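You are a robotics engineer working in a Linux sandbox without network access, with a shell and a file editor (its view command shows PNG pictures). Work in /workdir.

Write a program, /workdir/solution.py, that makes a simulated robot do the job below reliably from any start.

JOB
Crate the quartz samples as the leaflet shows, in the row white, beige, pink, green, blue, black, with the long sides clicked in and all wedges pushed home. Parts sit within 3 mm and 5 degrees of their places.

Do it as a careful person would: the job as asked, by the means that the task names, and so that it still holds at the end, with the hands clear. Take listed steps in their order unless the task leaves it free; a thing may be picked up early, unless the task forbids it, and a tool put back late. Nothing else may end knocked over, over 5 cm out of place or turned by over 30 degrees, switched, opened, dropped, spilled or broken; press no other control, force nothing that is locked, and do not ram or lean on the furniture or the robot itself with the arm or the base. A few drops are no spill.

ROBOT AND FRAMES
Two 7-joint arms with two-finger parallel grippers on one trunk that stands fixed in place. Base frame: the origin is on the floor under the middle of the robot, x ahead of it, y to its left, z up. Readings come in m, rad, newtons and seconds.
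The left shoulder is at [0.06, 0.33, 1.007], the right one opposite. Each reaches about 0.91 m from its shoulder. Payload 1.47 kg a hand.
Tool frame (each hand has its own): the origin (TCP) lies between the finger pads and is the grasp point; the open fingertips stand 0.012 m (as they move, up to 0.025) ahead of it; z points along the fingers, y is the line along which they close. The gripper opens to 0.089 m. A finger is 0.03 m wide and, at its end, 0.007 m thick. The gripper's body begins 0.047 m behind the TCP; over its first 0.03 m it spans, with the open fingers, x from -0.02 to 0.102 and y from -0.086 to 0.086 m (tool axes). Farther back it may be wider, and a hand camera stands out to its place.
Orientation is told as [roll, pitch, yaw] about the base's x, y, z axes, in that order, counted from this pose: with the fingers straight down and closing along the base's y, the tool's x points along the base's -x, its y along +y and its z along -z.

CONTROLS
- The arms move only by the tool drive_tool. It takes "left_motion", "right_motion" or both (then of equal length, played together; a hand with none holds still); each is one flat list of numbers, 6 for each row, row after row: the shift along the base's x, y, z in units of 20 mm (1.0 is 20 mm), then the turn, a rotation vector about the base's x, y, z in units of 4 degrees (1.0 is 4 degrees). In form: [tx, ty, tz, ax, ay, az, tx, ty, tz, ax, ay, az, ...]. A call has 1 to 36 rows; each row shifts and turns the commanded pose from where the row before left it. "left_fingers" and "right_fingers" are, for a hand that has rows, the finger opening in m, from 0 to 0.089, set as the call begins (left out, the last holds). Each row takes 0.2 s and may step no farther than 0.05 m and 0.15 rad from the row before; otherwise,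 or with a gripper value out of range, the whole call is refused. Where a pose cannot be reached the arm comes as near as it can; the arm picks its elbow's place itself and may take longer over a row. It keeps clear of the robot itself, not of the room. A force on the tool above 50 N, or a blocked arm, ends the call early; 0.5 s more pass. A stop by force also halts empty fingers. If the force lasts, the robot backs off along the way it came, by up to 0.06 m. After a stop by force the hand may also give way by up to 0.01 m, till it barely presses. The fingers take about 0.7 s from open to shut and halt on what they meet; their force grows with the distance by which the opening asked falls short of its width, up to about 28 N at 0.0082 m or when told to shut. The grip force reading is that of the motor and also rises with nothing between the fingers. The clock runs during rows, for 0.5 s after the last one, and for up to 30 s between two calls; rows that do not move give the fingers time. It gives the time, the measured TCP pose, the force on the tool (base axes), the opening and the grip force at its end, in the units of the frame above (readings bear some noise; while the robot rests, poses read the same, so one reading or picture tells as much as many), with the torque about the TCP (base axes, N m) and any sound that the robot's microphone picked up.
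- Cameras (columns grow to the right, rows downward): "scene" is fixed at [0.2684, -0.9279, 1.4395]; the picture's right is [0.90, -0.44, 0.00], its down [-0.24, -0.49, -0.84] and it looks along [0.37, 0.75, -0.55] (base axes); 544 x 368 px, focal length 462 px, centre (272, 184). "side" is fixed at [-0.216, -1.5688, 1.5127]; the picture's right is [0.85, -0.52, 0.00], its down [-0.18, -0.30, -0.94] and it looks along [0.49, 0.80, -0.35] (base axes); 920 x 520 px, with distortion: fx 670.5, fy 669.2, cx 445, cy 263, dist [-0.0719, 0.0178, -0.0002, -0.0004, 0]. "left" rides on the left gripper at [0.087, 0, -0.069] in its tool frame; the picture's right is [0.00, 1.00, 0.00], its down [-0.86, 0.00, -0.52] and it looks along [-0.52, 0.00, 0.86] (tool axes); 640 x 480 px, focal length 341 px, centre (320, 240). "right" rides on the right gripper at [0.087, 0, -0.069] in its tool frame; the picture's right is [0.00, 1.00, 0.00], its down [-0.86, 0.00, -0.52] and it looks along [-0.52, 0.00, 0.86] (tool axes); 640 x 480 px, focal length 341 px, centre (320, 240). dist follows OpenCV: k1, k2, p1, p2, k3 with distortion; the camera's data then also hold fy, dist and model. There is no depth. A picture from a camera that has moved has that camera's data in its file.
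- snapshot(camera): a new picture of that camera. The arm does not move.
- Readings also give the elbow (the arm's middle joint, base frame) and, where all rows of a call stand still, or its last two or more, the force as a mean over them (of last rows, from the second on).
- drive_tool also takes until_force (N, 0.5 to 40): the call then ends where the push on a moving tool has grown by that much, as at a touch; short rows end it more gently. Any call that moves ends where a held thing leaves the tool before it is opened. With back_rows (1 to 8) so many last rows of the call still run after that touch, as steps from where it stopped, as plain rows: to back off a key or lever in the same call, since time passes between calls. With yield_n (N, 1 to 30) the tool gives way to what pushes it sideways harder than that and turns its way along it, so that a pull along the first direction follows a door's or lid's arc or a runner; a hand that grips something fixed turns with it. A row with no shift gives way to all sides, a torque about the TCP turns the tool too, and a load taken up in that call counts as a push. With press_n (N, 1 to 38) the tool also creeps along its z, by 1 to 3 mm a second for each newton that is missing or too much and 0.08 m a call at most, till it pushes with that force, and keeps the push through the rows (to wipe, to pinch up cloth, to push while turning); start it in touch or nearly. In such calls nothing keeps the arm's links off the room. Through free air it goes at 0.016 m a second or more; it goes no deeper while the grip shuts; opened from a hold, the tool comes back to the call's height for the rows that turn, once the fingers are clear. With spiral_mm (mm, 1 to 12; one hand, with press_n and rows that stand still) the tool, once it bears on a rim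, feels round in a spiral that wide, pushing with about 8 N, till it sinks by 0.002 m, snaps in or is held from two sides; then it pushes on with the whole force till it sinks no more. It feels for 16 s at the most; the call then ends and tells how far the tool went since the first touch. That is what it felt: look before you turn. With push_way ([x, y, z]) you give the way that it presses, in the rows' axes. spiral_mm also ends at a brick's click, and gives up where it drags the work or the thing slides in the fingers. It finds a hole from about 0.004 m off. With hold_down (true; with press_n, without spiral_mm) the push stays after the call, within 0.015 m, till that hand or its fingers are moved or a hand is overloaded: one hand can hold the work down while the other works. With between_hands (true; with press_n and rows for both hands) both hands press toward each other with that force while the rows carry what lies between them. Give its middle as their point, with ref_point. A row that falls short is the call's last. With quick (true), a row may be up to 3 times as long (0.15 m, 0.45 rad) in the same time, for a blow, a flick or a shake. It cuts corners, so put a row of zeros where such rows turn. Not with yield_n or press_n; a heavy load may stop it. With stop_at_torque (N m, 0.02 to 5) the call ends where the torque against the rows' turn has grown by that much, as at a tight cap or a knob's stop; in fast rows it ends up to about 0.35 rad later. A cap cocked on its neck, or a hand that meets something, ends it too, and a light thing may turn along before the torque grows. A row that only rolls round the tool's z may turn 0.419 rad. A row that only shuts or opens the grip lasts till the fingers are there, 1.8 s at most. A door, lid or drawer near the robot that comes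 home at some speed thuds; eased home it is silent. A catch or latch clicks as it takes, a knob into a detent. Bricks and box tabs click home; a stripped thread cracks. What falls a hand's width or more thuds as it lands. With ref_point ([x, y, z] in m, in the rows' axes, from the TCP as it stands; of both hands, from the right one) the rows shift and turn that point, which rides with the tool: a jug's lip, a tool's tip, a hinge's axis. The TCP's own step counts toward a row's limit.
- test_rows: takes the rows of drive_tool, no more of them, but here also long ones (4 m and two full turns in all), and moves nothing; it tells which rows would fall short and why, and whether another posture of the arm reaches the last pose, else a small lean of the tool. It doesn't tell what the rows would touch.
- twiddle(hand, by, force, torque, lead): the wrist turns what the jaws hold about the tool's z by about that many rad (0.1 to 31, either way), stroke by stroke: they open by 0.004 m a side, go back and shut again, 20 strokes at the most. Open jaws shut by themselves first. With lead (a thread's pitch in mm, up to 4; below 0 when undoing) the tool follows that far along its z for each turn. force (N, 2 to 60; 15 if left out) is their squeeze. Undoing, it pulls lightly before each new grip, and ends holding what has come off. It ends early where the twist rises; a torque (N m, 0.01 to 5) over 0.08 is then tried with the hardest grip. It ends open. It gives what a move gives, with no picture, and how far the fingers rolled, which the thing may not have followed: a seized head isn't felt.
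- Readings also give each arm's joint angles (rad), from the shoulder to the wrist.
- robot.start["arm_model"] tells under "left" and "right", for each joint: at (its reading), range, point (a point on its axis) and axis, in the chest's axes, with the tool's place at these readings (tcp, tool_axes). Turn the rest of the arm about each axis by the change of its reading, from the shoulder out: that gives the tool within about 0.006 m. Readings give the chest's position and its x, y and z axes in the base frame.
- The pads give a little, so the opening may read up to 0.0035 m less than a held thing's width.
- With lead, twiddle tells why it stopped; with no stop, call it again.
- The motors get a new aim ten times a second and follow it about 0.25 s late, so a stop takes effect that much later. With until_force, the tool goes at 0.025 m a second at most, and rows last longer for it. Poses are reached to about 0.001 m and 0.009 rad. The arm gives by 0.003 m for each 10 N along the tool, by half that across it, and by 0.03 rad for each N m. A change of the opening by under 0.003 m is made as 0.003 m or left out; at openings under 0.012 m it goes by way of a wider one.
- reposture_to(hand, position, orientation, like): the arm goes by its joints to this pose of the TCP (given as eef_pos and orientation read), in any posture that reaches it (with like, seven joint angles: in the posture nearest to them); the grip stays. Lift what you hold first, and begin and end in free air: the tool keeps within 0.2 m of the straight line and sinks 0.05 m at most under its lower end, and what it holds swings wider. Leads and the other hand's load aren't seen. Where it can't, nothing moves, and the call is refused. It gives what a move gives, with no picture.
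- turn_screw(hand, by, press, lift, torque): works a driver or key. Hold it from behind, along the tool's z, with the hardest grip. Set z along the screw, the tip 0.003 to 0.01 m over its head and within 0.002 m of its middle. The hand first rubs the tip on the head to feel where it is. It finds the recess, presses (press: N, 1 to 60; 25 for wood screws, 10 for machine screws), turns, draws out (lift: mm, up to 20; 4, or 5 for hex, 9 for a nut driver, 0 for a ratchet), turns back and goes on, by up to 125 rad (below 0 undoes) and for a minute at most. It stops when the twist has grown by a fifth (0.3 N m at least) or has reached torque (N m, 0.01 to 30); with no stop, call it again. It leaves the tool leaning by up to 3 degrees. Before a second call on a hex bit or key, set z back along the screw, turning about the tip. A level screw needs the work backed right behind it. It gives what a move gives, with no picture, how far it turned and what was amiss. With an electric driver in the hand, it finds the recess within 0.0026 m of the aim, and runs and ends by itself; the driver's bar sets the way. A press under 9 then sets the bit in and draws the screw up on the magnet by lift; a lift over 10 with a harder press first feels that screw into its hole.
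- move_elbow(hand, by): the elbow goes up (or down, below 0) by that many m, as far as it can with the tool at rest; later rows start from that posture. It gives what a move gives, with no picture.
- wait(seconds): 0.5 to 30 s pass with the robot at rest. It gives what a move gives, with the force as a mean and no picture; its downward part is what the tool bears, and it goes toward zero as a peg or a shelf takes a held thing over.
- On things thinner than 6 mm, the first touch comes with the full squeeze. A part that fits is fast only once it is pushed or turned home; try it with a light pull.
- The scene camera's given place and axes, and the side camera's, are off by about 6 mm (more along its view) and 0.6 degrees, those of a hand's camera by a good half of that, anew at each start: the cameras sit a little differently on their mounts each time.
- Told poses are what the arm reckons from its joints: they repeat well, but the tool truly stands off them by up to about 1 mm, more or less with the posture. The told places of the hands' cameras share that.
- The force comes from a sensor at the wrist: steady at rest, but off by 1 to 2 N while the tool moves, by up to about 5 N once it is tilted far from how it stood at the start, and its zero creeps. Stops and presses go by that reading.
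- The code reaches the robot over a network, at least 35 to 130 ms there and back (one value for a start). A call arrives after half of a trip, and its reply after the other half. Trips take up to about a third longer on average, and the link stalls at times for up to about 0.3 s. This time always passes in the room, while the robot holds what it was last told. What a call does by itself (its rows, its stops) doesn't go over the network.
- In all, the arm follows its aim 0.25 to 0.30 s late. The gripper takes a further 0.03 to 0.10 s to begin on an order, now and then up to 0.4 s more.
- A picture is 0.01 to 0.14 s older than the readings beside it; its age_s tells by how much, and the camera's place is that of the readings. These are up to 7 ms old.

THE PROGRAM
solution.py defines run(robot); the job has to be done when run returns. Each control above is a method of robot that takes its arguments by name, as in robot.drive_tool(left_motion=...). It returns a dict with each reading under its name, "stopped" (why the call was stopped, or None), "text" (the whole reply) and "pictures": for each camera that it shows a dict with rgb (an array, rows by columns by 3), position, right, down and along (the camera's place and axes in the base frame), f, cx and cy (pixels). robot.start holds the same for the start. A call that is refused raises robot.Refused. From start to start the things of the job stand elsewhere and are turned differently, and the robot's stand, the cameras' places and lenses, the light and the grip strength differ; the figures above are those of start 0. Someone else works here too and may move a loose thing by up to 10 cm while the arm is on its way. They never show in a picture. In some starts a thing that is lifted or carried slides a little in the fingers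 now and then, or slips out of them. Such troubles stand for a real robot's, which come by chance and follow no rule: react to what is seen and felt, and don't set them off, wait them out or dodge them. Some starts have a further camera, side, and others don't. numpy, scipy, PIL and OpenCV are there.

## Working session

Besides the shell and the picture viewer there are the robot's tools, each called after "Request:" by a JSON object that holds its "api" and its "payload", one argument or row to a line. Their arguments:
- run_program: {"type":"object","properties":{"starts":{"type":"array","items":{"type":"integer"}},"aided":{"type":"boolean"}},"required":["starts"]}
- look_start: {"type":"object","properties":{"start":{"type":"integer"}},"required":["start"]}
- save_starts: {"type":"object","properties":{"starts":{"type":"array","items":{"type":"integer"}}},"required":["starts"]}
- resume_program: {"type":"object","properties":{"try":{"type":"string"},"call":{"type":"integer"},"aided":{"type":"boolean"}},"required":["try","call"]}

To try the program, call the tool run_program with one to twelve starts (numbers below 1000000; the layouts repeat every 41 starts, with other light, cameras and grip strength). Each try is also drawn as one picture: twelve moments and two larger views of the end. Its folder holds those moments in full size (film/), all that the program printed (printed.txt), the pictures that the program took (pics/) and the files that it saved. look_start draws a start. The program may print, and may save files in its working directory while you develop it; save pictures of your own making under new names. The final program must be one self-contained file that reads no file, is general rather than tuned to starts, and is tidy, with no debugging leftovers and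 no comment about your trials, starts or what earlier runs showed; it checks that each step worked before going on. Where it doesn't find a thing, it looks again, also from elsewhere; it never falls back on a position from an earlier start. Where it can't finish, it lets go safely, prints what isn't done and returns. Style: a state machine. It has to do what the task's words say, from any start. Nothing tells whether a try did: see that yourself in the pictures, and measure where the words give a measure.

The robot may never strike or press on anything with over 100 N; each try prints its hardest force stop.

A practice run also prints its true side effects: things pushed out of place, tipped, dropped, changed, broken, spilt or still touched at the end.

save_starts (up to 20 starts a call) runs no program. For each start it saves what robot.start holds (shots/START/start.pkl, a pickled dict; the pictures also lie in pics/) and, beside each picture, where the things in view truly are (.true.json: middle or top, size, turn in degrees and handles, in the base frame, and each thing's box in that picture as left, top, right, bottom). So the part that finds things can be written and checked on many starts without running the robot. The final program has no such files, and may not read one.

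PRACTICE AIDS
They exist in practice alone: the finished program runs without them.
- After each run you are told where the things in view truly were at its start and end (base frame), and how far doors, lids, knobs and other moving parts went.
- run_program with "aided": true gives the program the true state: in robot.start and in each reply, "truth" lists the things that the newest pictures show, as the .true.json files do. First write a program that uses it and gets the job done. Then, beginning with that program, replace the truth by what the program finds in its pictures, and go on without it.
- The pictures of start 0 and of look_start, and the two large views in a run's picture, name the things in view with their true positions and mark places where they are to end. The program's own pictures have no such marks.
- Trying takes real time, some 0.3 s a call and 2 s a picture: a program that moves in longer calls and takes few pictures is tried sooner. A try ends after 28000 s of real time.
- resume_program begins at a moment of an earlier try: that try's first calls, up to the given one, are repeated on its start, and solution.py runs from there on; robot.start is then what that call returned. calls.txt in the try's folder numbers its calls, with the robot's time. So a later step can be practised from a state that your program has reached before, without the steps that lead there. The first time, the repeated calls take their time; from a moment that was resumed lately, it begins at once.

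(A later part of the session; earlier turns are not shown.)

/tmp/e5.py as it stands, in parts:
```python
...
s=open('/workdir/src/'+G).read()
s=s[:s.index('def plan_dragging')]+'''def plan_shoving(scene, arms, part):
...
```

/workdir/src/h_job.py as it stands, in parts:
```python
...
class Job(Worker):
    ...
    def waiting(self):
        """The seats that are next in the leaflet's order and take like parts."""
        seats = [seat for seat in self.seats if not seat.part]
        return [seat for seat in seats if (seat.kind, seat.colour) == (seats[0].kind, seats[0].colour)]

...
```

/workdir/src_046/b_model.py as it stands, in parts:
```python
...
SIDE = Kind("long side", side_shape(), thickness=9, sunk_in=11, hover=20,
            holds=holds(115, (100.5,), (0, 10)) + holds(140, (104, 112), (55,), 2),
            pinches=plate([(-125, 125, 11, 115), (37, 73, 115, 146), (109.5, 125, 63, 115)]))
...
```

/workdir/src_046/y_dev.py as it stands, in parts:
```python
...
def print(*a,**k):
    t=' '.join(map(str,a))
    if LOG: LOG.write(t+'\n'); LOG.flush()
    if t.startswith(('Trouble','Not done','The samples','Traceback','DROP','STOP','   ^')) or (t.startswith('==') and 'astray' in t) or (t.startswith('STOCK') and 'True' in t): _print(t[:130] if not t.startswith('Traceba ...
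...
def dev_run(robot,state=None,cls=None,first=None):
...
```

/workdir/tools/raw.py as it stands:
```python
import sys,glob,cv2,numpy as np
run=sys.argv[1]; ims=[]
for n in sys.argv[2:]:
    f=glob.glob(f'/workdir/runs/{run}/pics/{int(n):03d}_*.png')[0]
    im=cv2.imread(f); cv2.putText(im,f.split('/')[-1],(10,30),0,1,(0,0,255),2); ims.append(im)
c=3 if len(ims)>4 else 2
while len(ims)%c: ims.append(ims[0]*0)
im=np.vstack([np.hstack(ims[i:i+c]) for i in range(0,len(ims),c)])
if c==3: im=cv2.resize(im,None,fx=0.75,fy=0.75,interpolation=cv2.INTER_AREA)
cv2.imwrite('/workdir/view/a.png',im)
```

```bash
cd /workdir; ls runs/046_start470/pics | tr '\n' ' '; echo; grep snapshot runs/046_start470/calls.txt | awk '{print $1":"$2}' | tr '\n' ' '; cat src/y_dev.py; cat src/z_run.py
```

```text
000_left.json 000_left.png 000_right.json 000_right.png 000_scene.json 000_scene.png 000_side.json 000_side.png 006_left.json 006_left.png 008_left.json 008_left.png 011_left.json 011_left.png 013_left.json 013_left.png 016_left.json 016_left.png 019_left.json 019_left.png 021_left.json 021_left.png 024_left.json 024_left.png 026_left.json 026_left.png 030_right.json 030_right.png 032_right.json 032_right.png 035_right.json 035_right.png 037_right.json 037_right.png 040_right.json 040_right.png 043_right.json 043_right.png 045_right.json 045_right.png 048_right.json 048_right.png 054_left.json 054_left.png 065_left.json 065_left.png 073_right.json 073_right.png 083_right.json 083_right.png 087_right.json 087_right.png 094_right.json 094_right.png 096_right.json 096_right.png 101_left.json 101_left.png 110_right.json 110_right.png 113_right.json 113_right.png 120_right.json 120_right.png 122_right.json 122_right.png 126_left.json 126_left.png 135_right.json 135_right.png 138_right.json 138_right.png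 145_right.json 145_right.png 150_right.json 150_right.png 153_right.json 153_right.png 160_right.json 160_right.png 162_left.json 162_left.png 168_right.json 168_right.png 171_right.json 171_right.png 178_right.json 178_right.png 182_right.json 182_right.png 185_right.json 185_right.png 192_right.json 192_right.png 194_left.json 194_left.png 197_right.json 197_right.png 200_left.json 200_left.png 217_right.json 217_right.png 219_left.json 219_left.png 226_right.json 226_right.png 229_right.json 229_right.png 235_right.json 235_right.png 238_left.json 238_left.png 243_right.json 243_right.png 246_right.json 246_right.png 253_right.json 253_right.png 255_left.json 255_left.png 260_right.json 260_right.png 264_left.json 264_left.png 271_left.json 271_left.png 279_left.json 279_left.png 282_left.json 282_left.png 288_left.json 288_left.png 292_right.json 292_right.png 301_left.json 301_left.png 304_left.json 304_left.png 311_left.json 311_left.png 313_right.json 313_right.png 318_left.json 318_left.png 323_left.json 323_left.png 329_left.json 329_left.png 331_left.json 331_left.png 333_right.json 333_right.png 341_left.json 341_left.png 344_left.json 344_left.png 351_left.json 351_left.png 355_left.json 355_left.png 358_left.json 358_left.png 361_left.json 361_left.png 364_left.json 364_left.png 367_left.json 367_left.png 369_left.json 369_left.png 372_left.json 372_left.png 378_left.json 378_left.png 383_left.json 383_left.png 386_left.json 386_left.png 388_left.json 388_left.png 391_right.json 391_right.png 397_right.json 397_right.png 402_right.json 402_right.png 405_right.json 405_right.png 411_right.json 411_right.png 413_left.json 413_left.png 422_right.json 422_right.png 425_left.json 425_left.png 431_left.json 431_left.png 434_right.json 434_right.png 443_left.json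 443_left.png 446_left.json 446_left.png 452_left.json 452_left.png 459_left.json 459_left.png 462_left.json 462_left.png 469_left.json 469_left.png 476_left.json 476_left.png 479_right.json 479_right.png 481_right.json 481_right.png 483_right.json 483_right.png 
4:15.4 6:19.2 8:23.5 10:26.6 12:30.4 14:36.0 16:38.5 18:41.4 20:43.9 23:53.0 25:56.9 27:61.1 29:64.2 31:68.1 33:73.7 35:76.2 37:79.1 41:109.9 50:129.1 56:166.8 65:186.9 68:200.6 74:210.8 76:213.6 80:224.6 88:243.0 91:246.7 97:257.2 99:260.0 102:270.7 110:290.8 113:295.3 119:309.4 123:317.4 126:323.9 132:338.8 134:342.7 139:354.1 142:359.9 148:374.3 152:382.1 155:388.0 161:402.7 163:406.9 166:417.1 168:422.9 184:452.3 186:458.1 192:474.8 195:480.4 201:493.9 203:501.7 208:516.9 211:522.8 217:535.9 219:540.9 224:553.5 227:564.1 234:582.5 241:595.4 244:602.6 250:618.1 253:627.5 262:648.4 265:655.5 271:669.7 273:674.0 278:689.6 282:697.1 288:709.0 290:714.6 292:720.6 299:736.1 302:742.1 309:757.6 313:764.3 316:770.5 318:775.7 321:783.6 324:788.2 326:794.3 329:802.4 335:816.4 339:823.0 342:830.9 344:836.4 347:847.2 353:861.0 357:868.8 360:885.5 366:899.9 368:905.6 376:921.6 379:934.8 385:949.3 388:955.7 396:971.4 399:978.9 405:993.0 412:1003.8 415:1009.4 421:1020.7 428:1031.6 431:1042.0 433:1046.3 435:1051.8 import pickle, time, base64, copy, zlib
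np.set_printoptions(precision=2, suppress=True, linewidth=200)
LOG=None
_print=print
def print(*a,**k):
    t=' '.join(map(str,a))
    if LOG: LOG.write(t+'\n'); LOG.flush()
    if t.startswith(('Trouble','Not done','The samples','Traceback','DROP','STOP','   ^')) or (t.startswith('==') and 'astray' in t) or (t.startswith('STOCK') and 'True' in t): _print(t[:130] if not t.startswith('Traceback') else t)
class Spy:
    def __init__(s, robot, first=0):
        s.robot=robot; s.start=robot.start; s.Refused=robot.Refused; s.n=first; s.truth=robot.start.get('truth',[]); s.t0=time.time(); s.log=LOG
    def __getattr__(s, name):
        if name.startswith('__') or name=='robot': raise AttributeError(name)
        f=getattr(s.robot,name)
        def call(**kw):
            r=f(**kw); s.n+=1
            if 'truth' in r: s.truth=r['truth']
            if name=='drive_tool':
                h='left' if 'left_motion' in kw else 'right'
                opts=' '.join(f'{k.split("_")[-1]}={np.round(v,4)}' for k,v in kw.items() if not k.endswith('motion'))
                extra=dict.fromkeys(l.split('; the commanded')[0].replace('the force on the tool changed by as much as was asked','FORCE').replace(' hand)',')') for l in r['text'].split('\n') if not l.startswith(('left_','right_','clock','chest')) and 'joints allow' not in l and 'stops so far' not in l)
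                line=f"   #{s.n} t={r['clock']:.0f} {h[0]}{len(kw[h+'_motion'])//6} {opts} {np.round(np.array(r[h+'_eef_pos'])*1000,1)} F={r[h+'_force']} w={r[h+'_grip_width']*1000:.1f} "+' | '.join(extra).replace('stopped in ','').replace(f'({h})','')
                s.log.write(line+f" g={r[h+'_grasp_force']} T={r[h+'_torque']} J={np.round(np.array(r[h+'_joint angles'])/DEG).astype(int)}\n")
                if any('FORCE' not in e for e in extra): print(line)
            elif name in('reposture_to','move_elbow'): s.log.write(f"   #{s.n} t={r['clock']} {name} pos={np.array(r[kw['hand']+'_eef_pos'])*1000} {kw['hand']} J={np.round(np.array(r[kw['hand']+'_joint angles'])/DEG).astype(int)} {r['stopped']}\n")
            elif name!='snapshot': print(f"   #{s.n} {name} {kw if name!='test_rows' else r['text']}")
            return r
        return call
def mmdeg(v): return np.array(v)/np.repeat([MM,DEG],3)
def draw(pic,items,obst=None,k=2):
    im=cv2.resize(np.ascontiguousarray(pic.rgb[...,::-1]),None,fx=k,fy=k,interpolation=cv2.INTER_CUBIC)
    for it in items:
        shape,pose=it[:2]; col=it[2] if len(it)>2 else (0,255,0)
        idx=visible_edges(pic,shape,pose,obst or Boxes.of([]))
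        if len(idx):
            px,n=edge_lines(pic,shape,pose,idx)
            for p,nn in zip(px,n):
                t=np.array([nn[1],-nn[0]])*1.5; a=((p+0.5)*k-0.5+t)*16; b=((p+0.5)*k-0.5-t)*16
                cv2.line(im,tuple(a.astype(int)),tuple(b.astype(int)),col,1,cv2.LINE_AA,4)
    return im
def part_from_truth(t):
    c=np.array(t['centre']); n=t['name']; yaw=t['yaw']*DEG
    if 'wedge' in n:
        p=frame(c,(0,0,yaw+np.pi/2))@frame((-0.015,0,-0.010)); return Part(WEDGE,p)
    if 'batten' in n: return Part(BATTEN,frame(c,(0,0,yaw))@frame((0,0,-0.0075)))
    if 'lid' in n: return Part(LID,frame(c,(0,0,yaw))@frame((0,0,-0.0135)))

class Pk(pickle.Pickler):
    def persistent_id(s,o):
        if isinstance(o,Kind): return 'K'+o.name
        if isinstance(o,Spy): return 'robot'
class Upk(pickle.Unpickler):
    def persistent_load(s,i): return s.robot if i=='robot' else {k.name:k for k in (COMB,SAMPLE,SIDE,END,BATTEN,LID,WEDGE)}[i[1:]]
    def find_class(s,m,n): return globals()[n] if n in ('Arm','Scene','Part','Seat','Plan','Grip','Boxes') else super().find_class(m,n)
def freeze(o):
    import sys,types,io
    m=types.ModuleType('devmod'); sys.modules['devmod']=m
    for c in (Arm,Scene,Part,Seat,Plan,Grip,Boxes): c.__module__='devmod'; setattr(m,c.__name__,c)
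    f=io.BytesIO(); Pk(f).dump(o); return f.getvalue()
def thaw(b,robot):
    import io
    u=Upk(io.BytesIO(b)); u.robot=robot; return u.load()
def desc(pl):
    g=pl.grip; z=g.pose[:3,2]
    return f"{pl.seat or ('HAND ' if pl.handing else 'SHOVE ' if not g.width else '')+'fetch '+pl.part.kind.name}{' fetch-astray w%.0f'%(g.width*1000) if pl.part.astray else ''}: {pl.arm.name} tilt{np.degrees(np.arctan2(z[0],-z[2])):.0f} lean{np.degrees(np.arcsin(np.clip(z[1],-1,1))):.0f} tw{yaw_of(g.nudge)/DEG:.0f} x{g.pose[0,3]*1000:.0f} z{g.pose[2,3]*1000:.0f} open{pl.opening*1000:.0f} cost{pl.cost:.1f}"
class DevJob(Job):
    STATES='get_ready calibrate survey clear_the_way choose approach grip carry put_away rescue hand_over shove put_down lower click_in push_in release check search recover inspect finish'.split()
    def __init__(s,robot):
        super().__init__(robot)
        for n in dir(Job):
            if n in s.STATES or n in getattr(Job,'MORE',()): setattr(s,n,s.wrap(n,getattr(s,n)))
    def wrap(s,n,f):
        def g():
            if n=='approach': s.robot.doing=desc(s.plan).split(':')[0]; print(f'== #{s.robot.n}',desc(s.plan))
            else: print('--',n,s.robot.n)
            if n not in('get_ready','calibrate','survey'):
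                d={k:v for k,v in s.__dict__.items() if not callable(v) and k not in('robot','pictures')}
                s.robot.states.setdefault(s.robot.n,(n,freeze(d)))
            if n=='search' and s.last_seen is None and s.seats[0].part and globals().get('STOP_LOST'): print('STOP: lost'); return None
            if n=='clear_the_way':
                for p in s.scene.parts:
                    if p.kind in FETCHING_HOLDS: print('     ',p.kind.name,np.round(p.pose[:3,3]*1000),round(yaw_of(p.pose)/DEG))
                print('     ',[p.colour for p in s.scene.parts if p.colour],'station',s.scene.station[:3,3]*1000)
            return f()
        g.__name__=n
        return g
    def debug(s,tag,pictures,part,guess,fit):
        print(f'   fit {tag}',mmdeg(offset_from(guess,fit.pose)).round(1),f'share {fit.share:.2f} n {fit.count} doubt',mmdeg(fit.doubt).round(1), *(['crate-station',mmdeg(offset_from(s.scene.station,fit.pose))[[0,1,2,5]].round(1)] if part is None else []))
        if part is not None:
            cv2.imwrite(f'ov_{s.robot.n:03d}.jpg',draw(pictures[0],[(part.kind.shape,fit.pose)]+[(BASE,s.scene.crate,(255,0,0))],Boxes.joined([s.scene.solids(part).grown(-0.0003)])),[1,80])
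def dev_run(robot,state=None,cls=None,first=None):
    global LOG; LOG=open('log.txt','w')
    spy=Spy(robot); spy.states={}; job=(cls or DevJob)(spy); st=None
    if state:
        spy.n,name,b=pickle.loads(zlib.decompress(base64.b64decode(state)))
        job.__dict__.update(thaw(b,spy))
        for a in job.arms:
            if not hasattr(a,'offset'): a.offset=a.bias+np.array({'left':[1.48,0.33,0.09],'right':[0.58,0.85,-0.09]}[a.name])*MM
        for a in job.arms: a.snapped=getattr(a,'snapped',False); a.read(robot.start); a.parking=Arm(robot,a.name).parking if 'arm_model' in robot.start else tool_pose([0.55, a.side * 0.56, 1.07, 0, -0.05, np.pi + a.side * 0.4])
        job.arms[0].partner,job.arms[1].partner=job.arms[1],job.arms[0]
        for a in job.arms: a.held_width=getattr(a,'held_width',a.width)
        st=getattr(job,first or name)
    try: job.run(st)
    finally: pickle.dump(spy.states,open('states.pkl','wb')); print('real',time.time()-spy.t0)
def run(robot):
    dev_run(robot,globals().get('STATE'),first=globals().get('FIRST'))
```

```bash
cd /workdir; python3 tools/raw.py 046_start470 168 171 178 182 185 192 194 197 200; sed -n 140,187p runs/046_start470/calls.txt | tr '\n' ';'
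```

```text
140 358.7 s drive_tool;141 359.9 s drive_tool;142 359.9 s snapshot;143 361.1 s drive_tool;144 363.3 s drive_tool;145 364.9 s drive_tool;146 368.1 s drive_tool;147 374.2 s drive_tool;148 374.3 s snapshot;149 378.9 s drive_tool;150 380.3 s drive_tool;151 382.1 s drive_tool;152 382.1 s snapshot;153 386.8 s drive_tool;154 388.0 s drive_tool;155 388.0 s snapshot;156 389.5 s drive_tool;157 391.9 s drive_tool;158 393.5 s drive_tool;159 396.8 s drive_tool;160 402.6 s drive_tool;161 402.7 s snapshot;162 406.9 s drive_tool;163 406.9 s snapshot;164 410.8 s drive_tool;165 417.1 s drive_tool;166 417.1 s snapshot;167 422.9 s drive_tool;168 422.9 s snapshot;169 428.1 s drive_tool;170 432.8 s drive_tool;171 434.6 s drive_tool;172 435.8 s drive_tool;173 437.6 s drive_tool;174 438.8 s drive_tool;175 440.5 s drive_tool;176 441.7 s drive_tool;177 443.5 s drive_tool;178 444.7 s drive_tool;179 446.4 s drive_tool;180 447.6 s drive_tool;181 449.4 s drive_tool;182 450.5 s drive_tool;183 452.3 s drive_tool;184 452.3 s snapshot;185 458.1 s drive_tool;186 458.1 s snapshot;187 463.3 s drive_tool;
```

View /workdir/view/a.png

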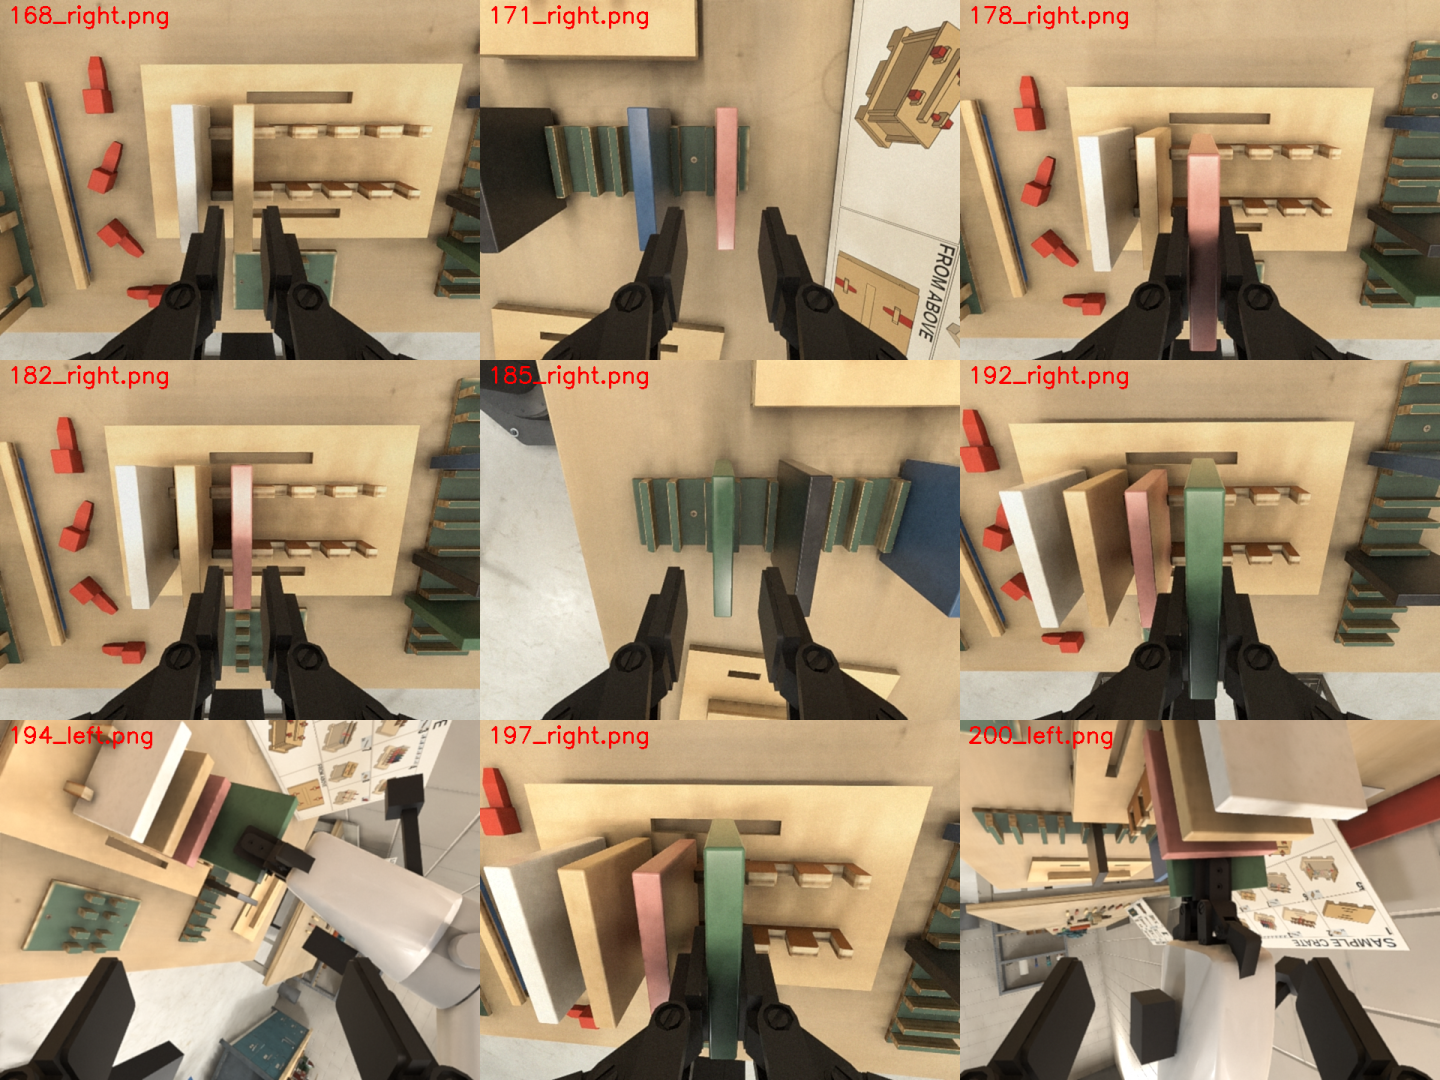

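```bash
cd /workdir; cat src/z_first.py; cat src/z_one.py; cat > src/z_samples.py <<'EOF'
class Short(DevJob):
    def choose(s):
        if s.waiting()[0].kind is SIDE:
            print('STOP: samples done'); return None
        return super().choose()
def run(robot):
    dev_run(robot,globals().get('STATE'),cls=Short,first=globals().get('FIRST'))
EOF
tools/build.sh z_samples; cat src/e_scene.py | sed -n 1,60p; cat src/d_arm.py
```

```text
class First(DevJob):
    def recover(s): return None
def run(robot):
    dev_run(robot,globals().get('STATE'),First,first=globals().get('FIRST'))
class One(DevJob):
    def check(s):
        s.left=getattr(s,'left',COUNT)-1
        nxt=super().check()
        return nxt if s.left else None
def run(robot):
    dev_run(robot,globals().get('STATE'),One,first=globals().get('FIRST'))
STOP_LOST=True
COUNT=1
2696 solution.py

# --------------------------------------------------------------------------
# What is where
# --------------------------------------------------------------------------

FOUND, ABSENT = 0.47, 0.3      # shares of a part's edges that must show to find it, and to go on believing in it


@dataclass(eq=False)
class Part:
    kind: Kind
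    pose: np.ndarray
    colour: str = ""
    sunk: float = 0        # shift in mm that frees it from what it stands in
    way: tuple = (0, 0, 1)     # of that shift, in its own axes
    seated: bool = False
    fetched: bool = False
    sought: bool = False   # found again a moment ago
    astray: bool = False   # it has fallen, and neither stands in a stand nor lies upright on the bench
    misses: int = 0        # failed tries to take it up from where it is

    @property
    def boxes(self):
        return self.kind.shape.boxes.at(self.pose)

    @property
    def middle(self):
        return apply(self.pose, self.kind.shape.middle)


@dataclass(eq=False)
class Seat:
    kind: Kind
    place: np.ndarray      # from the middle of the base's top
    colour: str = ""
    part: Part = None
    tries: int = 0

    def __str__(self):
        x, y = self.place[:2, 3]
        where = ["far"] * int(x > 0) + ["near"] * int(x < 0) + ["left"] * int(y > 0) + ["right"] * int(y < 0)
        return " ".join(([self.colour] if self.colour else where) + [self.kind.name])

    def takes(self, part):
        return part.kind is self.kind and part.colour == self.colour

    def poses(self, crate):
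        """The poses in which a part sits rightly here."""
        return [crate @ self.place @ spot(0, 0, 0, yaw) for yaw in ((0,) if self.kind is WEDGE else (0, 180))]

    def entry(self, crate):
        """The way from the seat to where a part waits before it goes in."""
        if self.kind is WEDGE:
            return (crate @ self.place)[:3, :3] @ np.array([-WEDGE.sunk_in - 6, 0, WEDGE.hover]) * MM
        return (self.kind.sunk_in + self.kind.hover) * MM * UP


def leaflet_steps():
    """The seats, in the leaflet's order."""
    return ([Seat(COMB, spot(x, 0, -11, 90)) for x in (26, -26)]
# --------------------------------------------------------------------------
# An arm
# --------------------------------------------------------------------------

class Arm:
    """Moves one arm and keeps its latest readings."""

    def __init__(self, robot, name):
        self.robot, self.name = robot, name
        self.side = 1 if name == "left" else -1
        chest = np.array(robot.start["chest axes"]).T
        self.shoulder = robot.start["chest position"] + chest @ robot.start["arm_model"][name]["point"][0]
        self.mount = np.eye(4)     # correction to its camera's told pose
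        self.bias = np.zeros(3)    # correction to its camera's told positions
        self.offset = np.zeros(3)  # correction to its tool's
        self.parking = tool_pose([0.55, self.side * 0.56, 1.07, 0, -0.05, np.pi + self.side * 0.4])
        self.partner = None
        self.held, self.grasp, self.held_width = None, None, 0
        self.fell_short, self.snapped = False, False
        self.read(robot.start)

    def read(self, reply):
        self.pose = frame(reply[f"{self.name}_eef_pos"] + self.offset)
        self.pose[:3, :3] = Rotation.from_euler("xyz", reply[f"{self.name}_orientation"]).as_matrix() @ HAND_DOWN
        self.width = reply[f"{self.name}_grip_width"]
        self.joints = np.array(reply[f"{self.name}_joint angles"])
        self.stopped = reply["stopped"]
        self.snapped = self.snapped or "snap" in reply["text"]

    def call(self, control, **arguments):
        """Make a move; its reply holds the readings of both arms."""
        reply = getattr(self.robot, control)(**arguments)
        self.read(reply)
        self.partner.read(reply)

    def shift_readings(self, shift):
        self.offset, self.pose = self.offset + shift, shifted(self.pose, shift)

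    def agree_with(self, picture):
        """The tool's readings stand a little off its camera's: draw them together."""
        self.shift_readings(0.3 * (picture.told[:3, 3] + self.bias - (self.pose @ CAMERA_IN_TOOL)[:3, 3]))

    def play(self, rows, fingers=None, **options):
        """Run rows of shifts and turns; tell whether they ran to their end."""
        rows = np.array(rows) / np.repeat([0.02, 4 * DEG], 3)
        if fingers is not None:
            options[f"{self.name}_fingers"] = float(np.clip(fingers, 0, WIDE_OPEN))
        for first in range(0, len(rows), 36):
            self.call("drive_tool", **{f"{self.name}_motion": rows[first:first + 36].ravel().tolist()}, **options)
            if self.stopped:
                return False
        return True

    def follow(self, poses, pace=0.04, rest=0, **options):
        """Go through poses in straight steps."""
        rows = []
        for start, end in itertools.pairwise([self.pose, *poses]):
            shift, turn = step_between(start, end)
            count = int(max(np.linalg.norm(shift), 0.29 * np.linalg.norm(turn)) / pace) + 1
            rows += [np.r_[shift, turn] / count] * count
        return self.play(rows + [np.zeros(6)] * rest, **options)

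    def rest(self, rows=2, **options):
        return self.play(np.zeros((rows, 6)), **options)

    def nudge(self, shift, **options):
        return self.follow([shifted(self.pose, shift)], **options)

    def reposture(self, goal):
        """Go to a pose by the joints, in the posture that leaves them the most room."""
        orientation = Rotation.from_matrix(goal[:3, :3] @ HAND_DOWN).as_euler("xyz")
        self.call("reposture_to", hand=self.name, position=(goal[:3, 3] - self.offset).tolist(),
                  orientation=orientation.tolist(), like=EASY_POSTURE.tolist())

    def raise_elbow(self):
        """An elbow that has drifted sideways would swing the shoulder round to its stop."""
        if abs(self.joints[2]) > 30 * DEG:
            self.call("move_elbow", hand=self.name, by=0.15)

    def is_twisted(self):
        """Whether the joints have drifted from the posture that the plans count on."""
        return abs(self.joints[2]) > 70 * DEG or abs(self.side * self.joints[6] - self.roll(self.pose)) > np.pi

    def has_dropped(self):
        return self.width < self.held_width - 4 * MM

    def held_pose(self):
        return self.pose @ inverse(self.grasp)

    def is_at(self, goal, within=4 * MM):
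        shift, turn = step_between(self.pose, goal)
        return np.linalg.norm(shift) < within and np.linalg.norm(turn) < 10 * within

    def stretch(self, pose):
        """Distance from the shoulder to the wrist that a tool pose asks for."""
        axis = pose[:3, 2]
        way = pose[:3, 3] - WRIST_BEHIND * axis - self.shoulder
        along = way @ axis
        return math.hypot(math.sqrt(max(way @ way - along ** 2, 0)) - WRIST_ASIDE, along)

    def bearing(self, pose):
        way = pose[:3, 3] - WRIST_BEHIND * pose[:3, 2] - self.shoulder
        return math.atan2(way[1], way[0])

    def coordinates(self, pose):
        """Position, lean and heading; the heading is unwrapped as the last joint turns."""
        x, y, z = pose[:3, 2]
        lean = np.array([y, -x, 0]) * math.atan2(math.hypot(x, y), -z) / max(math.hypot(x, y), 1e-9)
        heading = yaw_of(frame(rotvec=-lean)[:3, :3] @ pose[:3, :3] @ HAND_DOWN)
        bearing = self.bearing(pose)
        return np.r_[pose[:3, 3], lean[:2], bearing + (heading - bearing) % (2 * np.pi)]

    def roll(self, pose):
        """Turn of the last joint from the middle of its range."""
        return self.coordinates(pose)[5] - self.bearing(pose) - np.pi

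    def bend(self, pose):
        """Angle between the forearm and the hand, with the elbow up; a straight wrist makes the arm swing."""
        way = pose[:3, 3] - WRIST_BEHIND * pose[:3, 2] - self.shoulder
        dip = np.interp(np.linalg.norm(way), *FOREARM_DIP) - math.asin(unit(way)[2])
        return math.acos(pose[:3, 2] @ np.r_[math.cos(dip) * unit(way[:2]), -math.sin(dip)])

    def reaches(self, pose, stretch=FULL_STRETCH):
        return (0.27 < self.stretch(pose) < stretch and pose[0, 3] > 0.24 and self.side * pose[1, 3] > -0.3
                and pose[2, 2] < -math.cos(FULL_LEAN) and abs(self.roll(pose)) < FULL_ROLL)

    def limbs(self, pose):
        """Boxes for the wrist and the forearm at a tool pose."""
        wrist = pose[:3, 3] - WRIST_BEHIND * pose[:3, 2]
        back = unit(self.shoulder + 0.1 * UP - wrist)
        aside = unit(np.array([-back[1], back[0], 0]))
        axes = np.array([back, aside, np.cross(back, aside)]).T
        return Boxes(np.array([wrist + 0.03 * back, wrist + 0.2 * back]), np.array([axes, axes]),
                     np.array([(0.08, 0.09, 0.055), (0.12, 0.06, 0.05)]))

    def boxes(self, pose=None, hand=None):
        pose = self.pose if pose is None else pose
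        hand = hand_boxes(self.width) if hand is None else hand
        return Boxes.joined([hand.at(pose), self.limbs(pose)])


def tool_pose(coordinates):
    pose = frame(coordinates[:3], (coordinates[3], coordinates[4], 0)) @ frame(rotvec=(0, 0, coordinates[5]))
    pose[:3, :3] = pose[:3, :3] @ HAND_DOWN
    return pose


# --------------------------------------------------------------------------
# Routes
# --------------------------------------------------------------------------

class Router:
    """Finds a way between two tool poses that is in reach and clear of things."""
    SCALE = np.array([1, 1, 1, 0.25, 0.25, 0.15])
    MARGIN = 0.016
    random = np.random.default_rng(0)

    def __init__(self, arm, hand, obstacles, start, goal):
        self.arm, self.hand, self.obstacles = arm, hand, obstacles
        self.ends = [arm.coordinates(start), arm.coordinates(goal)]
        self.end_gaps = [self.gap(start), self.gap(goal)]
        self.stretch = max(FULL_STRETCH, arm.stretch(start), arm.stretch(goal)) + 0.5 * MM
        self.roll = max(FULL_ROLL, abs(arm.roll(start)), abs(arm.roll(goal))) + 3 * DEG

    def gap(self, pose):
        return self.arm.boxes(pose, self.hand).clearance(self.obstacles, 0.04)

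    def distance(self, a, b):
        return np.linalg.norm((a - b) * self.SCALE, axis=-1)

    def room(self, point):
        """Clearance beyond what is asked for here; less is asked close to either end."""
        pose = tool_pose(point)
        if (not 0.25 < self.arm.stretch(pose) < self.stretch or point[0] < 0.22
                or abs(point[5] - self.arm.bearing(pose) - np.pi) > self.roll):
            return -1
        asked = min(gap - 0.5 * MM + 0.2 * max(self.distance(point, end) - 0.025, 0)
                    for gap, end in zip(self.end_gaps, self.ends))
        return self.gap(pose) - min(asked, self.MARGIN)

    def advance(self, a, b):
        """The share of the straight way from a to b that is free."""
        length, done, ahead = max(self.distance(a, b), 1e-9), 0.0, 0.0
        while done < 1:
            room = self.room(a + ahead * (b - a))
            if room < 0:
                break
            done, ahead = ahead, min(1.0, ahead + max(0.8 * room, 0.005) / length)
        return done

    def is_free(self, way):
        return all(self.advance(a, b) == 1 for a, b in itertools.pairwise(way))

    def over_the_top(self):
        start, goal = self.ends
        for height in max(start[2], goal[2]) + np.array([0, 0.025, 0.05, 0.08, 0.11, 0.15]):
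            way = [start, np.r_[start[:2], height, start[3:]], np.r_[goal[:2], height, goal[3:]], goal]
            if self.is_free(way):
                return way
        return None

    def grow_trees(self, rounds):
        """Two random trees, one from each end, that grow till they meet."""
        trees = [[(end, None)] for end in self.ends]

        def extend(tree, target):
            nearest = int(self.distance(np.array([point for point, _ in tree]), target).argmin())
            origin = tree[nearest][0]
            share = self.advance(origin, target)
            if share < 1 and share * self.distance(origin, target) < 0.01:
                return 0
            tree.append((origin + (share if share == 1 else 0.85 * share) * (target - origin), nearest))
            return share

        def branch(tree, index=-1):
            point, parent = tree[index]
            return [point] + ([] if parent is None else branch(tree, parent))

        for turn in range(rounds):
            own, other = trees[turn % 2], trees[1 - turn % 2]
            target = own[self.random.integers(len(own))][0] + self.random.uniform(0.2, 1) * (
                self.random.normal((-0.02, 0, 0.07, 0, -0.1, 0), (0.07, 0.09, 0.05, 0.15, 0.15, 0.2)))
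            if np.hypot(*target[3:5]) < 65 * DEG and extend(own, target) and extend(other, own[-1][0]) == 1:
                return branch(trees[0])[::-1] + branch(trees[1])[1:]
        return None

    def shortened(self, way):
        short, index = [way[0]], 0
        while index < len(way) - 1:
            farther = range(len(way) - 1, index + 1, -1)
            index = next((k for k in farther if self.is_free([way[index], way[k]])), index + 1)
            short.append(way[index])
        return short

    def find(self, rounds=400):
        """Tool poses 0.2 s apart, slower near things and at corners; None if there is no way."""
        way = self.ends if self.is_free(self.ends) else self.over_the_top() or self.grow_trees(rounds)
        if way is None:
            return None
        poses = []
        for a, b in itertools.pairwise(self.shortened(way)):
            length = max(np.linalg.norm((b - a)[:3]), 0.29 * (np.linalg.norm((b - a)[3:5]) + abs((b - a)[5])), 1e-9)
            done, pace = 0.0, 0.004
            while done < length:
                gap = self.gap(tool_pose(a + done / length * (b - a)))
                pace = min(np.clip(1.3 * gap, 0.01, 0.038), pace + 0.012, 0.012 + 0.5 * (length - done))
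                done = min(length, done + pace)
                poses.append(tool_pose(a + done / length * (b - a)))
            poses.append(poses[-1])
        return poses
```

Request:
{"api": "run_program", "payload": {
  "starts": [470]
}}

```text
start 470: the program ran to its end; ended at 468 s after 186 calls; force stops 0; side effects: none; picture: runs/047_start470/film.png
truly, at the start (base frame, m): notched comb middle [0.5, -0.031, 0.766], turned -89.0 degrees; short crate end middle [0.562, 0.28, 0.798], turned 0.0 degrees; padded batten middle [0.876, 0.055, 0.747], turned -32.0 degrees; notched comb middle [0.544, -0.03, 0.766], turned -90.0 degrees; short crate end middle [0.738, 0.28, 0.798], turned 0.0 degrees; padded batten middle [0.631, 0.21, 0.747], turned 3.0 degrees; white quartz sample middle [0.675, -0.245, 0.786], turned -90.0 degrees; beige quartz sample middle [0.525, -0.245, 0.786], turned -90.0 degrees; pink quartz sample middle [0.775, -0.245, 0.786], turned -90.0 degrees; green quartz sample middle [0.575, -0.245, 0.786], turned -90.0 degrees; blue quartz sample middle [0.725, -0.245, 0.786], turned -90.0 degrees; black quartz sample middle [0.625, -0.245, 0.786], turned -90.0 degrees; slotted crate lid middle [0.646, -0.499, 0.753], turned -9.0 degrees; red crate wedge middle [0.662, 0.158, 0.75], turned -115.0 degrees; red crate wedge middle [0.741, 0.158, 0.75], turned -89.0 degrees; red crate wedge middle [0.577, 0.152, 0.75], turned 128.0 degrees
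truly, at the end (base frame, m): notched comb middle [0.649, -0.03, 0.785], turned -90.0 degrees; short crate end middle [0.562, 0.28, 0.798], turned 0.0 degrees; padded batten middle [0.626, 0.439, 0.747], turned 0.0 degrees; notched comb middle [0.701, -0.03, 0.785], turned -90.0 degrees; short crate end middle [0.738, 0.28, 0.798], turned 0.0 degrees; padded batten middle [0.631, 0.21, 0.747], turned 3.0 degrees; white quartz sample middle [0.676, 0.052, 0.824], turned 180.0 degrees; beige quartz sample middle [0.676, 0.02, 0.824], turned 180.0 degrees; pink quartz sample middle [0.676, -0.014, 0.824], turned 180.0 degrees; green quartz sample middle [0.688, -0.046, 0.824], turned 180.0 degrees; blue quartz sample middle [0.675, -0.079, 0.824], turned -180.0 degrees; black quartz sample middle [0.676, -0.113, 0.824], turned 0.0 degrees; slotted crate lid middle [0.646, -0.499, 0.753], turned -9.0 degrees; red crate wedge middle [0.662, 0.158, 0.75], turned -115.0 degrees; red crate wedge middle [0.741, 0.158, 0.75], turned -89.0 degrees; red crate wedge middle [0.577, 0.152, 0.75], turned 128.0 degrees
STOP: samples done
Not done: far long side, near long side, right end, left end, far batten, near batten, lid, far right wedge, far left wedge, near
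```

```bash
cd /workdir; grep -n "==" runs/047_start470/log.txt; awk '/green sample:/{f=1} /blue sample:/{f=0} f' runs/047_start470/log.txt | cut -c1-190
```

```text
52:== #37 fetch batten: left tilt-50 lean0 tw0 x49 z33 open36 cost5.9
81:== #50 fetch wedge: right tilt-10 lean0 tw0 x3 z34 open42 cost3.7
113:== #65 far comb: right tilt16 lean0 tw0 x-3 z48 open33 cost1.0
139:== #78 near comb: right tilt0 lean0 tw0 x0 z45 open33 cost0.0
165:== #91 white sample: right tilt16 lean0 tw0 x-2 z73 open36 cost0.7
191:== #104 beige sample: right tilt16 lean0 tw0 x-3 z80 open36 cost0.8
223:== #121 pink sample: right tilt16 lean0 tw0 x-3 z80 open36 cost5.3
254:== #137 green sample: right tilt8 lean0 tw0 x-1 z72 open36 cost0.2
285:== #153 blue sample: right tilt8 lean0 tw0 x-1 z72 open36 cost0.4
317:== #170 black sample: right tilt0 lean0 tw0 x-0 z70 open36 cost0.1
== #137 green sample: right tilt8 lean0 tw0 x-1 z72 open36 cost0.2
   #138 t=352 r18  [ 574.3 -253.1  877.7] F=[0.1, 0.2, -0.5] w=17.7  g=0.1 T=[0.0, 0.0, 0.01] J=[ -1  15   7 114   8  50 -89]
   #139 t=354 r2 fingers=0.036 [ 575.  -253.7  877.5] F=[0.2, 0.1, -0.4] w=35.7  g=0.0 T=[0.0, 0.01, 0.01] J=[ -1  15   7 114   8  50 -89]
   fit part [-1.6 -1.1  0.   0.1 -0.  -0.9] share 0.50 n 39 doubt [0.2 0.4 0.7 0.5 0.  0.3]
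-- grip 140
   #141 t=355 r3  [ 574.6 -263.4  857.2] F=[0.0, 0.4, -0.7] w=35.7  g=0.1 T=[-0.03, 0.0, 0.02] J=[ -2  17   6 115   9  48 -91]
   #142 t=357 r8 force=4 [ 575.9 -257.2  818.4] F=[0.0, 0.2, -0.4] w=35.7  g=0.0 T=[0.0, 0.0, 0.01] J=[ -1  21   7 117   8  42 -90]
   #143 t=359 r3 fingers=0.0 [ 575.8 -257.3  818.2] F=[0.0, -0.1, -0.4] w=11.9  g=27.7 T=[0.02, -0.01, 0.01] J=[ -1  21   7 117   8  42 -90]
   #144 t=362 r13 force=20 [ 575.5 -257.9  876.2] F=[0.1, 0.1, -2.5] w=11.9  g=28.0 T=[-0.01, 0.01, 0.01] J=[ -1  15   7 114   8  50 -89]
-- carry 144
   #145 t=368 r26  [675.1 -46.3 913.8] F=[-0.3, -0.1, -2.3] w=11.9  g=27.9 T=[0.02, -0.03, 0.0] J=[27 39 -2 73 -2 61 27]
   fit crate [ 0.3 -0.2 -0.1  0.  -0.   0. ] share 0.62 n 418 doubt [0.1 0.1 0.2 0.  0.  0.1] crate-station [-0.  -0.2 -0.4  0. ]
   fit hand 1 0.13 36 slid 0.56 23 [-2.8  0.2 14.  -0.  -7.3  0. ] 
   #147 t=372 l16  [587.   84.8 996.1] F=[0.6, 0.7, 0.6] w=88.7  g=0.1 T=[-0.01, 0.09, -0.14] J=[  6   2  14 125  83  28 -44]
   #149 t=376 l16  [ 550.8  559.7 1069.7] F=[0.0, -0.1, -0.4] w=88.7  g=0.0 T=[0.0, 0.0, -0.01] J=[-18  11  -9  88   3  79  -4]
   fit crate across [ 0.   0.1  0.4 -0.  -0.   0. ] share 0.67 n 190 doubt [0.1 0.2 0.4 0.  0.  0.1] crate-station [-0.  -0.1  0.   0. ]
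   fit hand 2 0.23 91 slid 0.32 86 [ 0.5  0.5 -0.1 -0.  -1.2  0. ] ACROSS
      kept 149 green sample
   fit part [ 0.2 -0.1  0.  -0.   0.  -0. ] share 0.23 n 91 doubt [0.3 0.2 0.3 0.1 0.1 0.2]
-- lower 149
   #150 t=384 r17 force=6 [675.3 -46.2 856.1] F=[-0.2, 0.1, -2.3] w=11.9 row 17 : FORCE g=28.1 T=[0.0, -0.01, 0.01] J=[27 42 -2 77 -2 54 27]
   at [ 0.3  0.3  0.3  0.2 -0.  -0.2]
   at [ 0.3  0.3  0.3  0.2 -0.  -0.2]
   at [ 0.3  0.3  0.3  0.2 -0.  -0.2]
-- release 150
   #151 t=385 r3 fingers=0.018 [675.3 -46.2 856.1] F=[-0.3, 0.0, -0.3] w=17.7  g=0.0 T=[0.01, -0.04, 0.01] J=[27 42 -2 77 -2 54 27]
   #152 t=387 r6  [666.6 -46.1 916.2] F=[-0.2, -0.1, -0.3] w=17.7  g=0.1 T=[0.02, -0.03, -0.01] J=[28 37 -2 76 -2 60 27]
-- check 152
   fit crate [-0.   0.1  0.1  0.   0.  -0. ] share 0.64 n 438 doubt [0.1 0.1 0.2 0.  0.  0.1] crate-station [-0.1 -0.1 -0.3  0. ]
   fit part [ 1.9  0.1 -0.3 -0.1 -0.   0.1] share 0.49 n 39 doubt [0.8 0.6 0.9 0.8 1.  0.4]
-- choose 153
```

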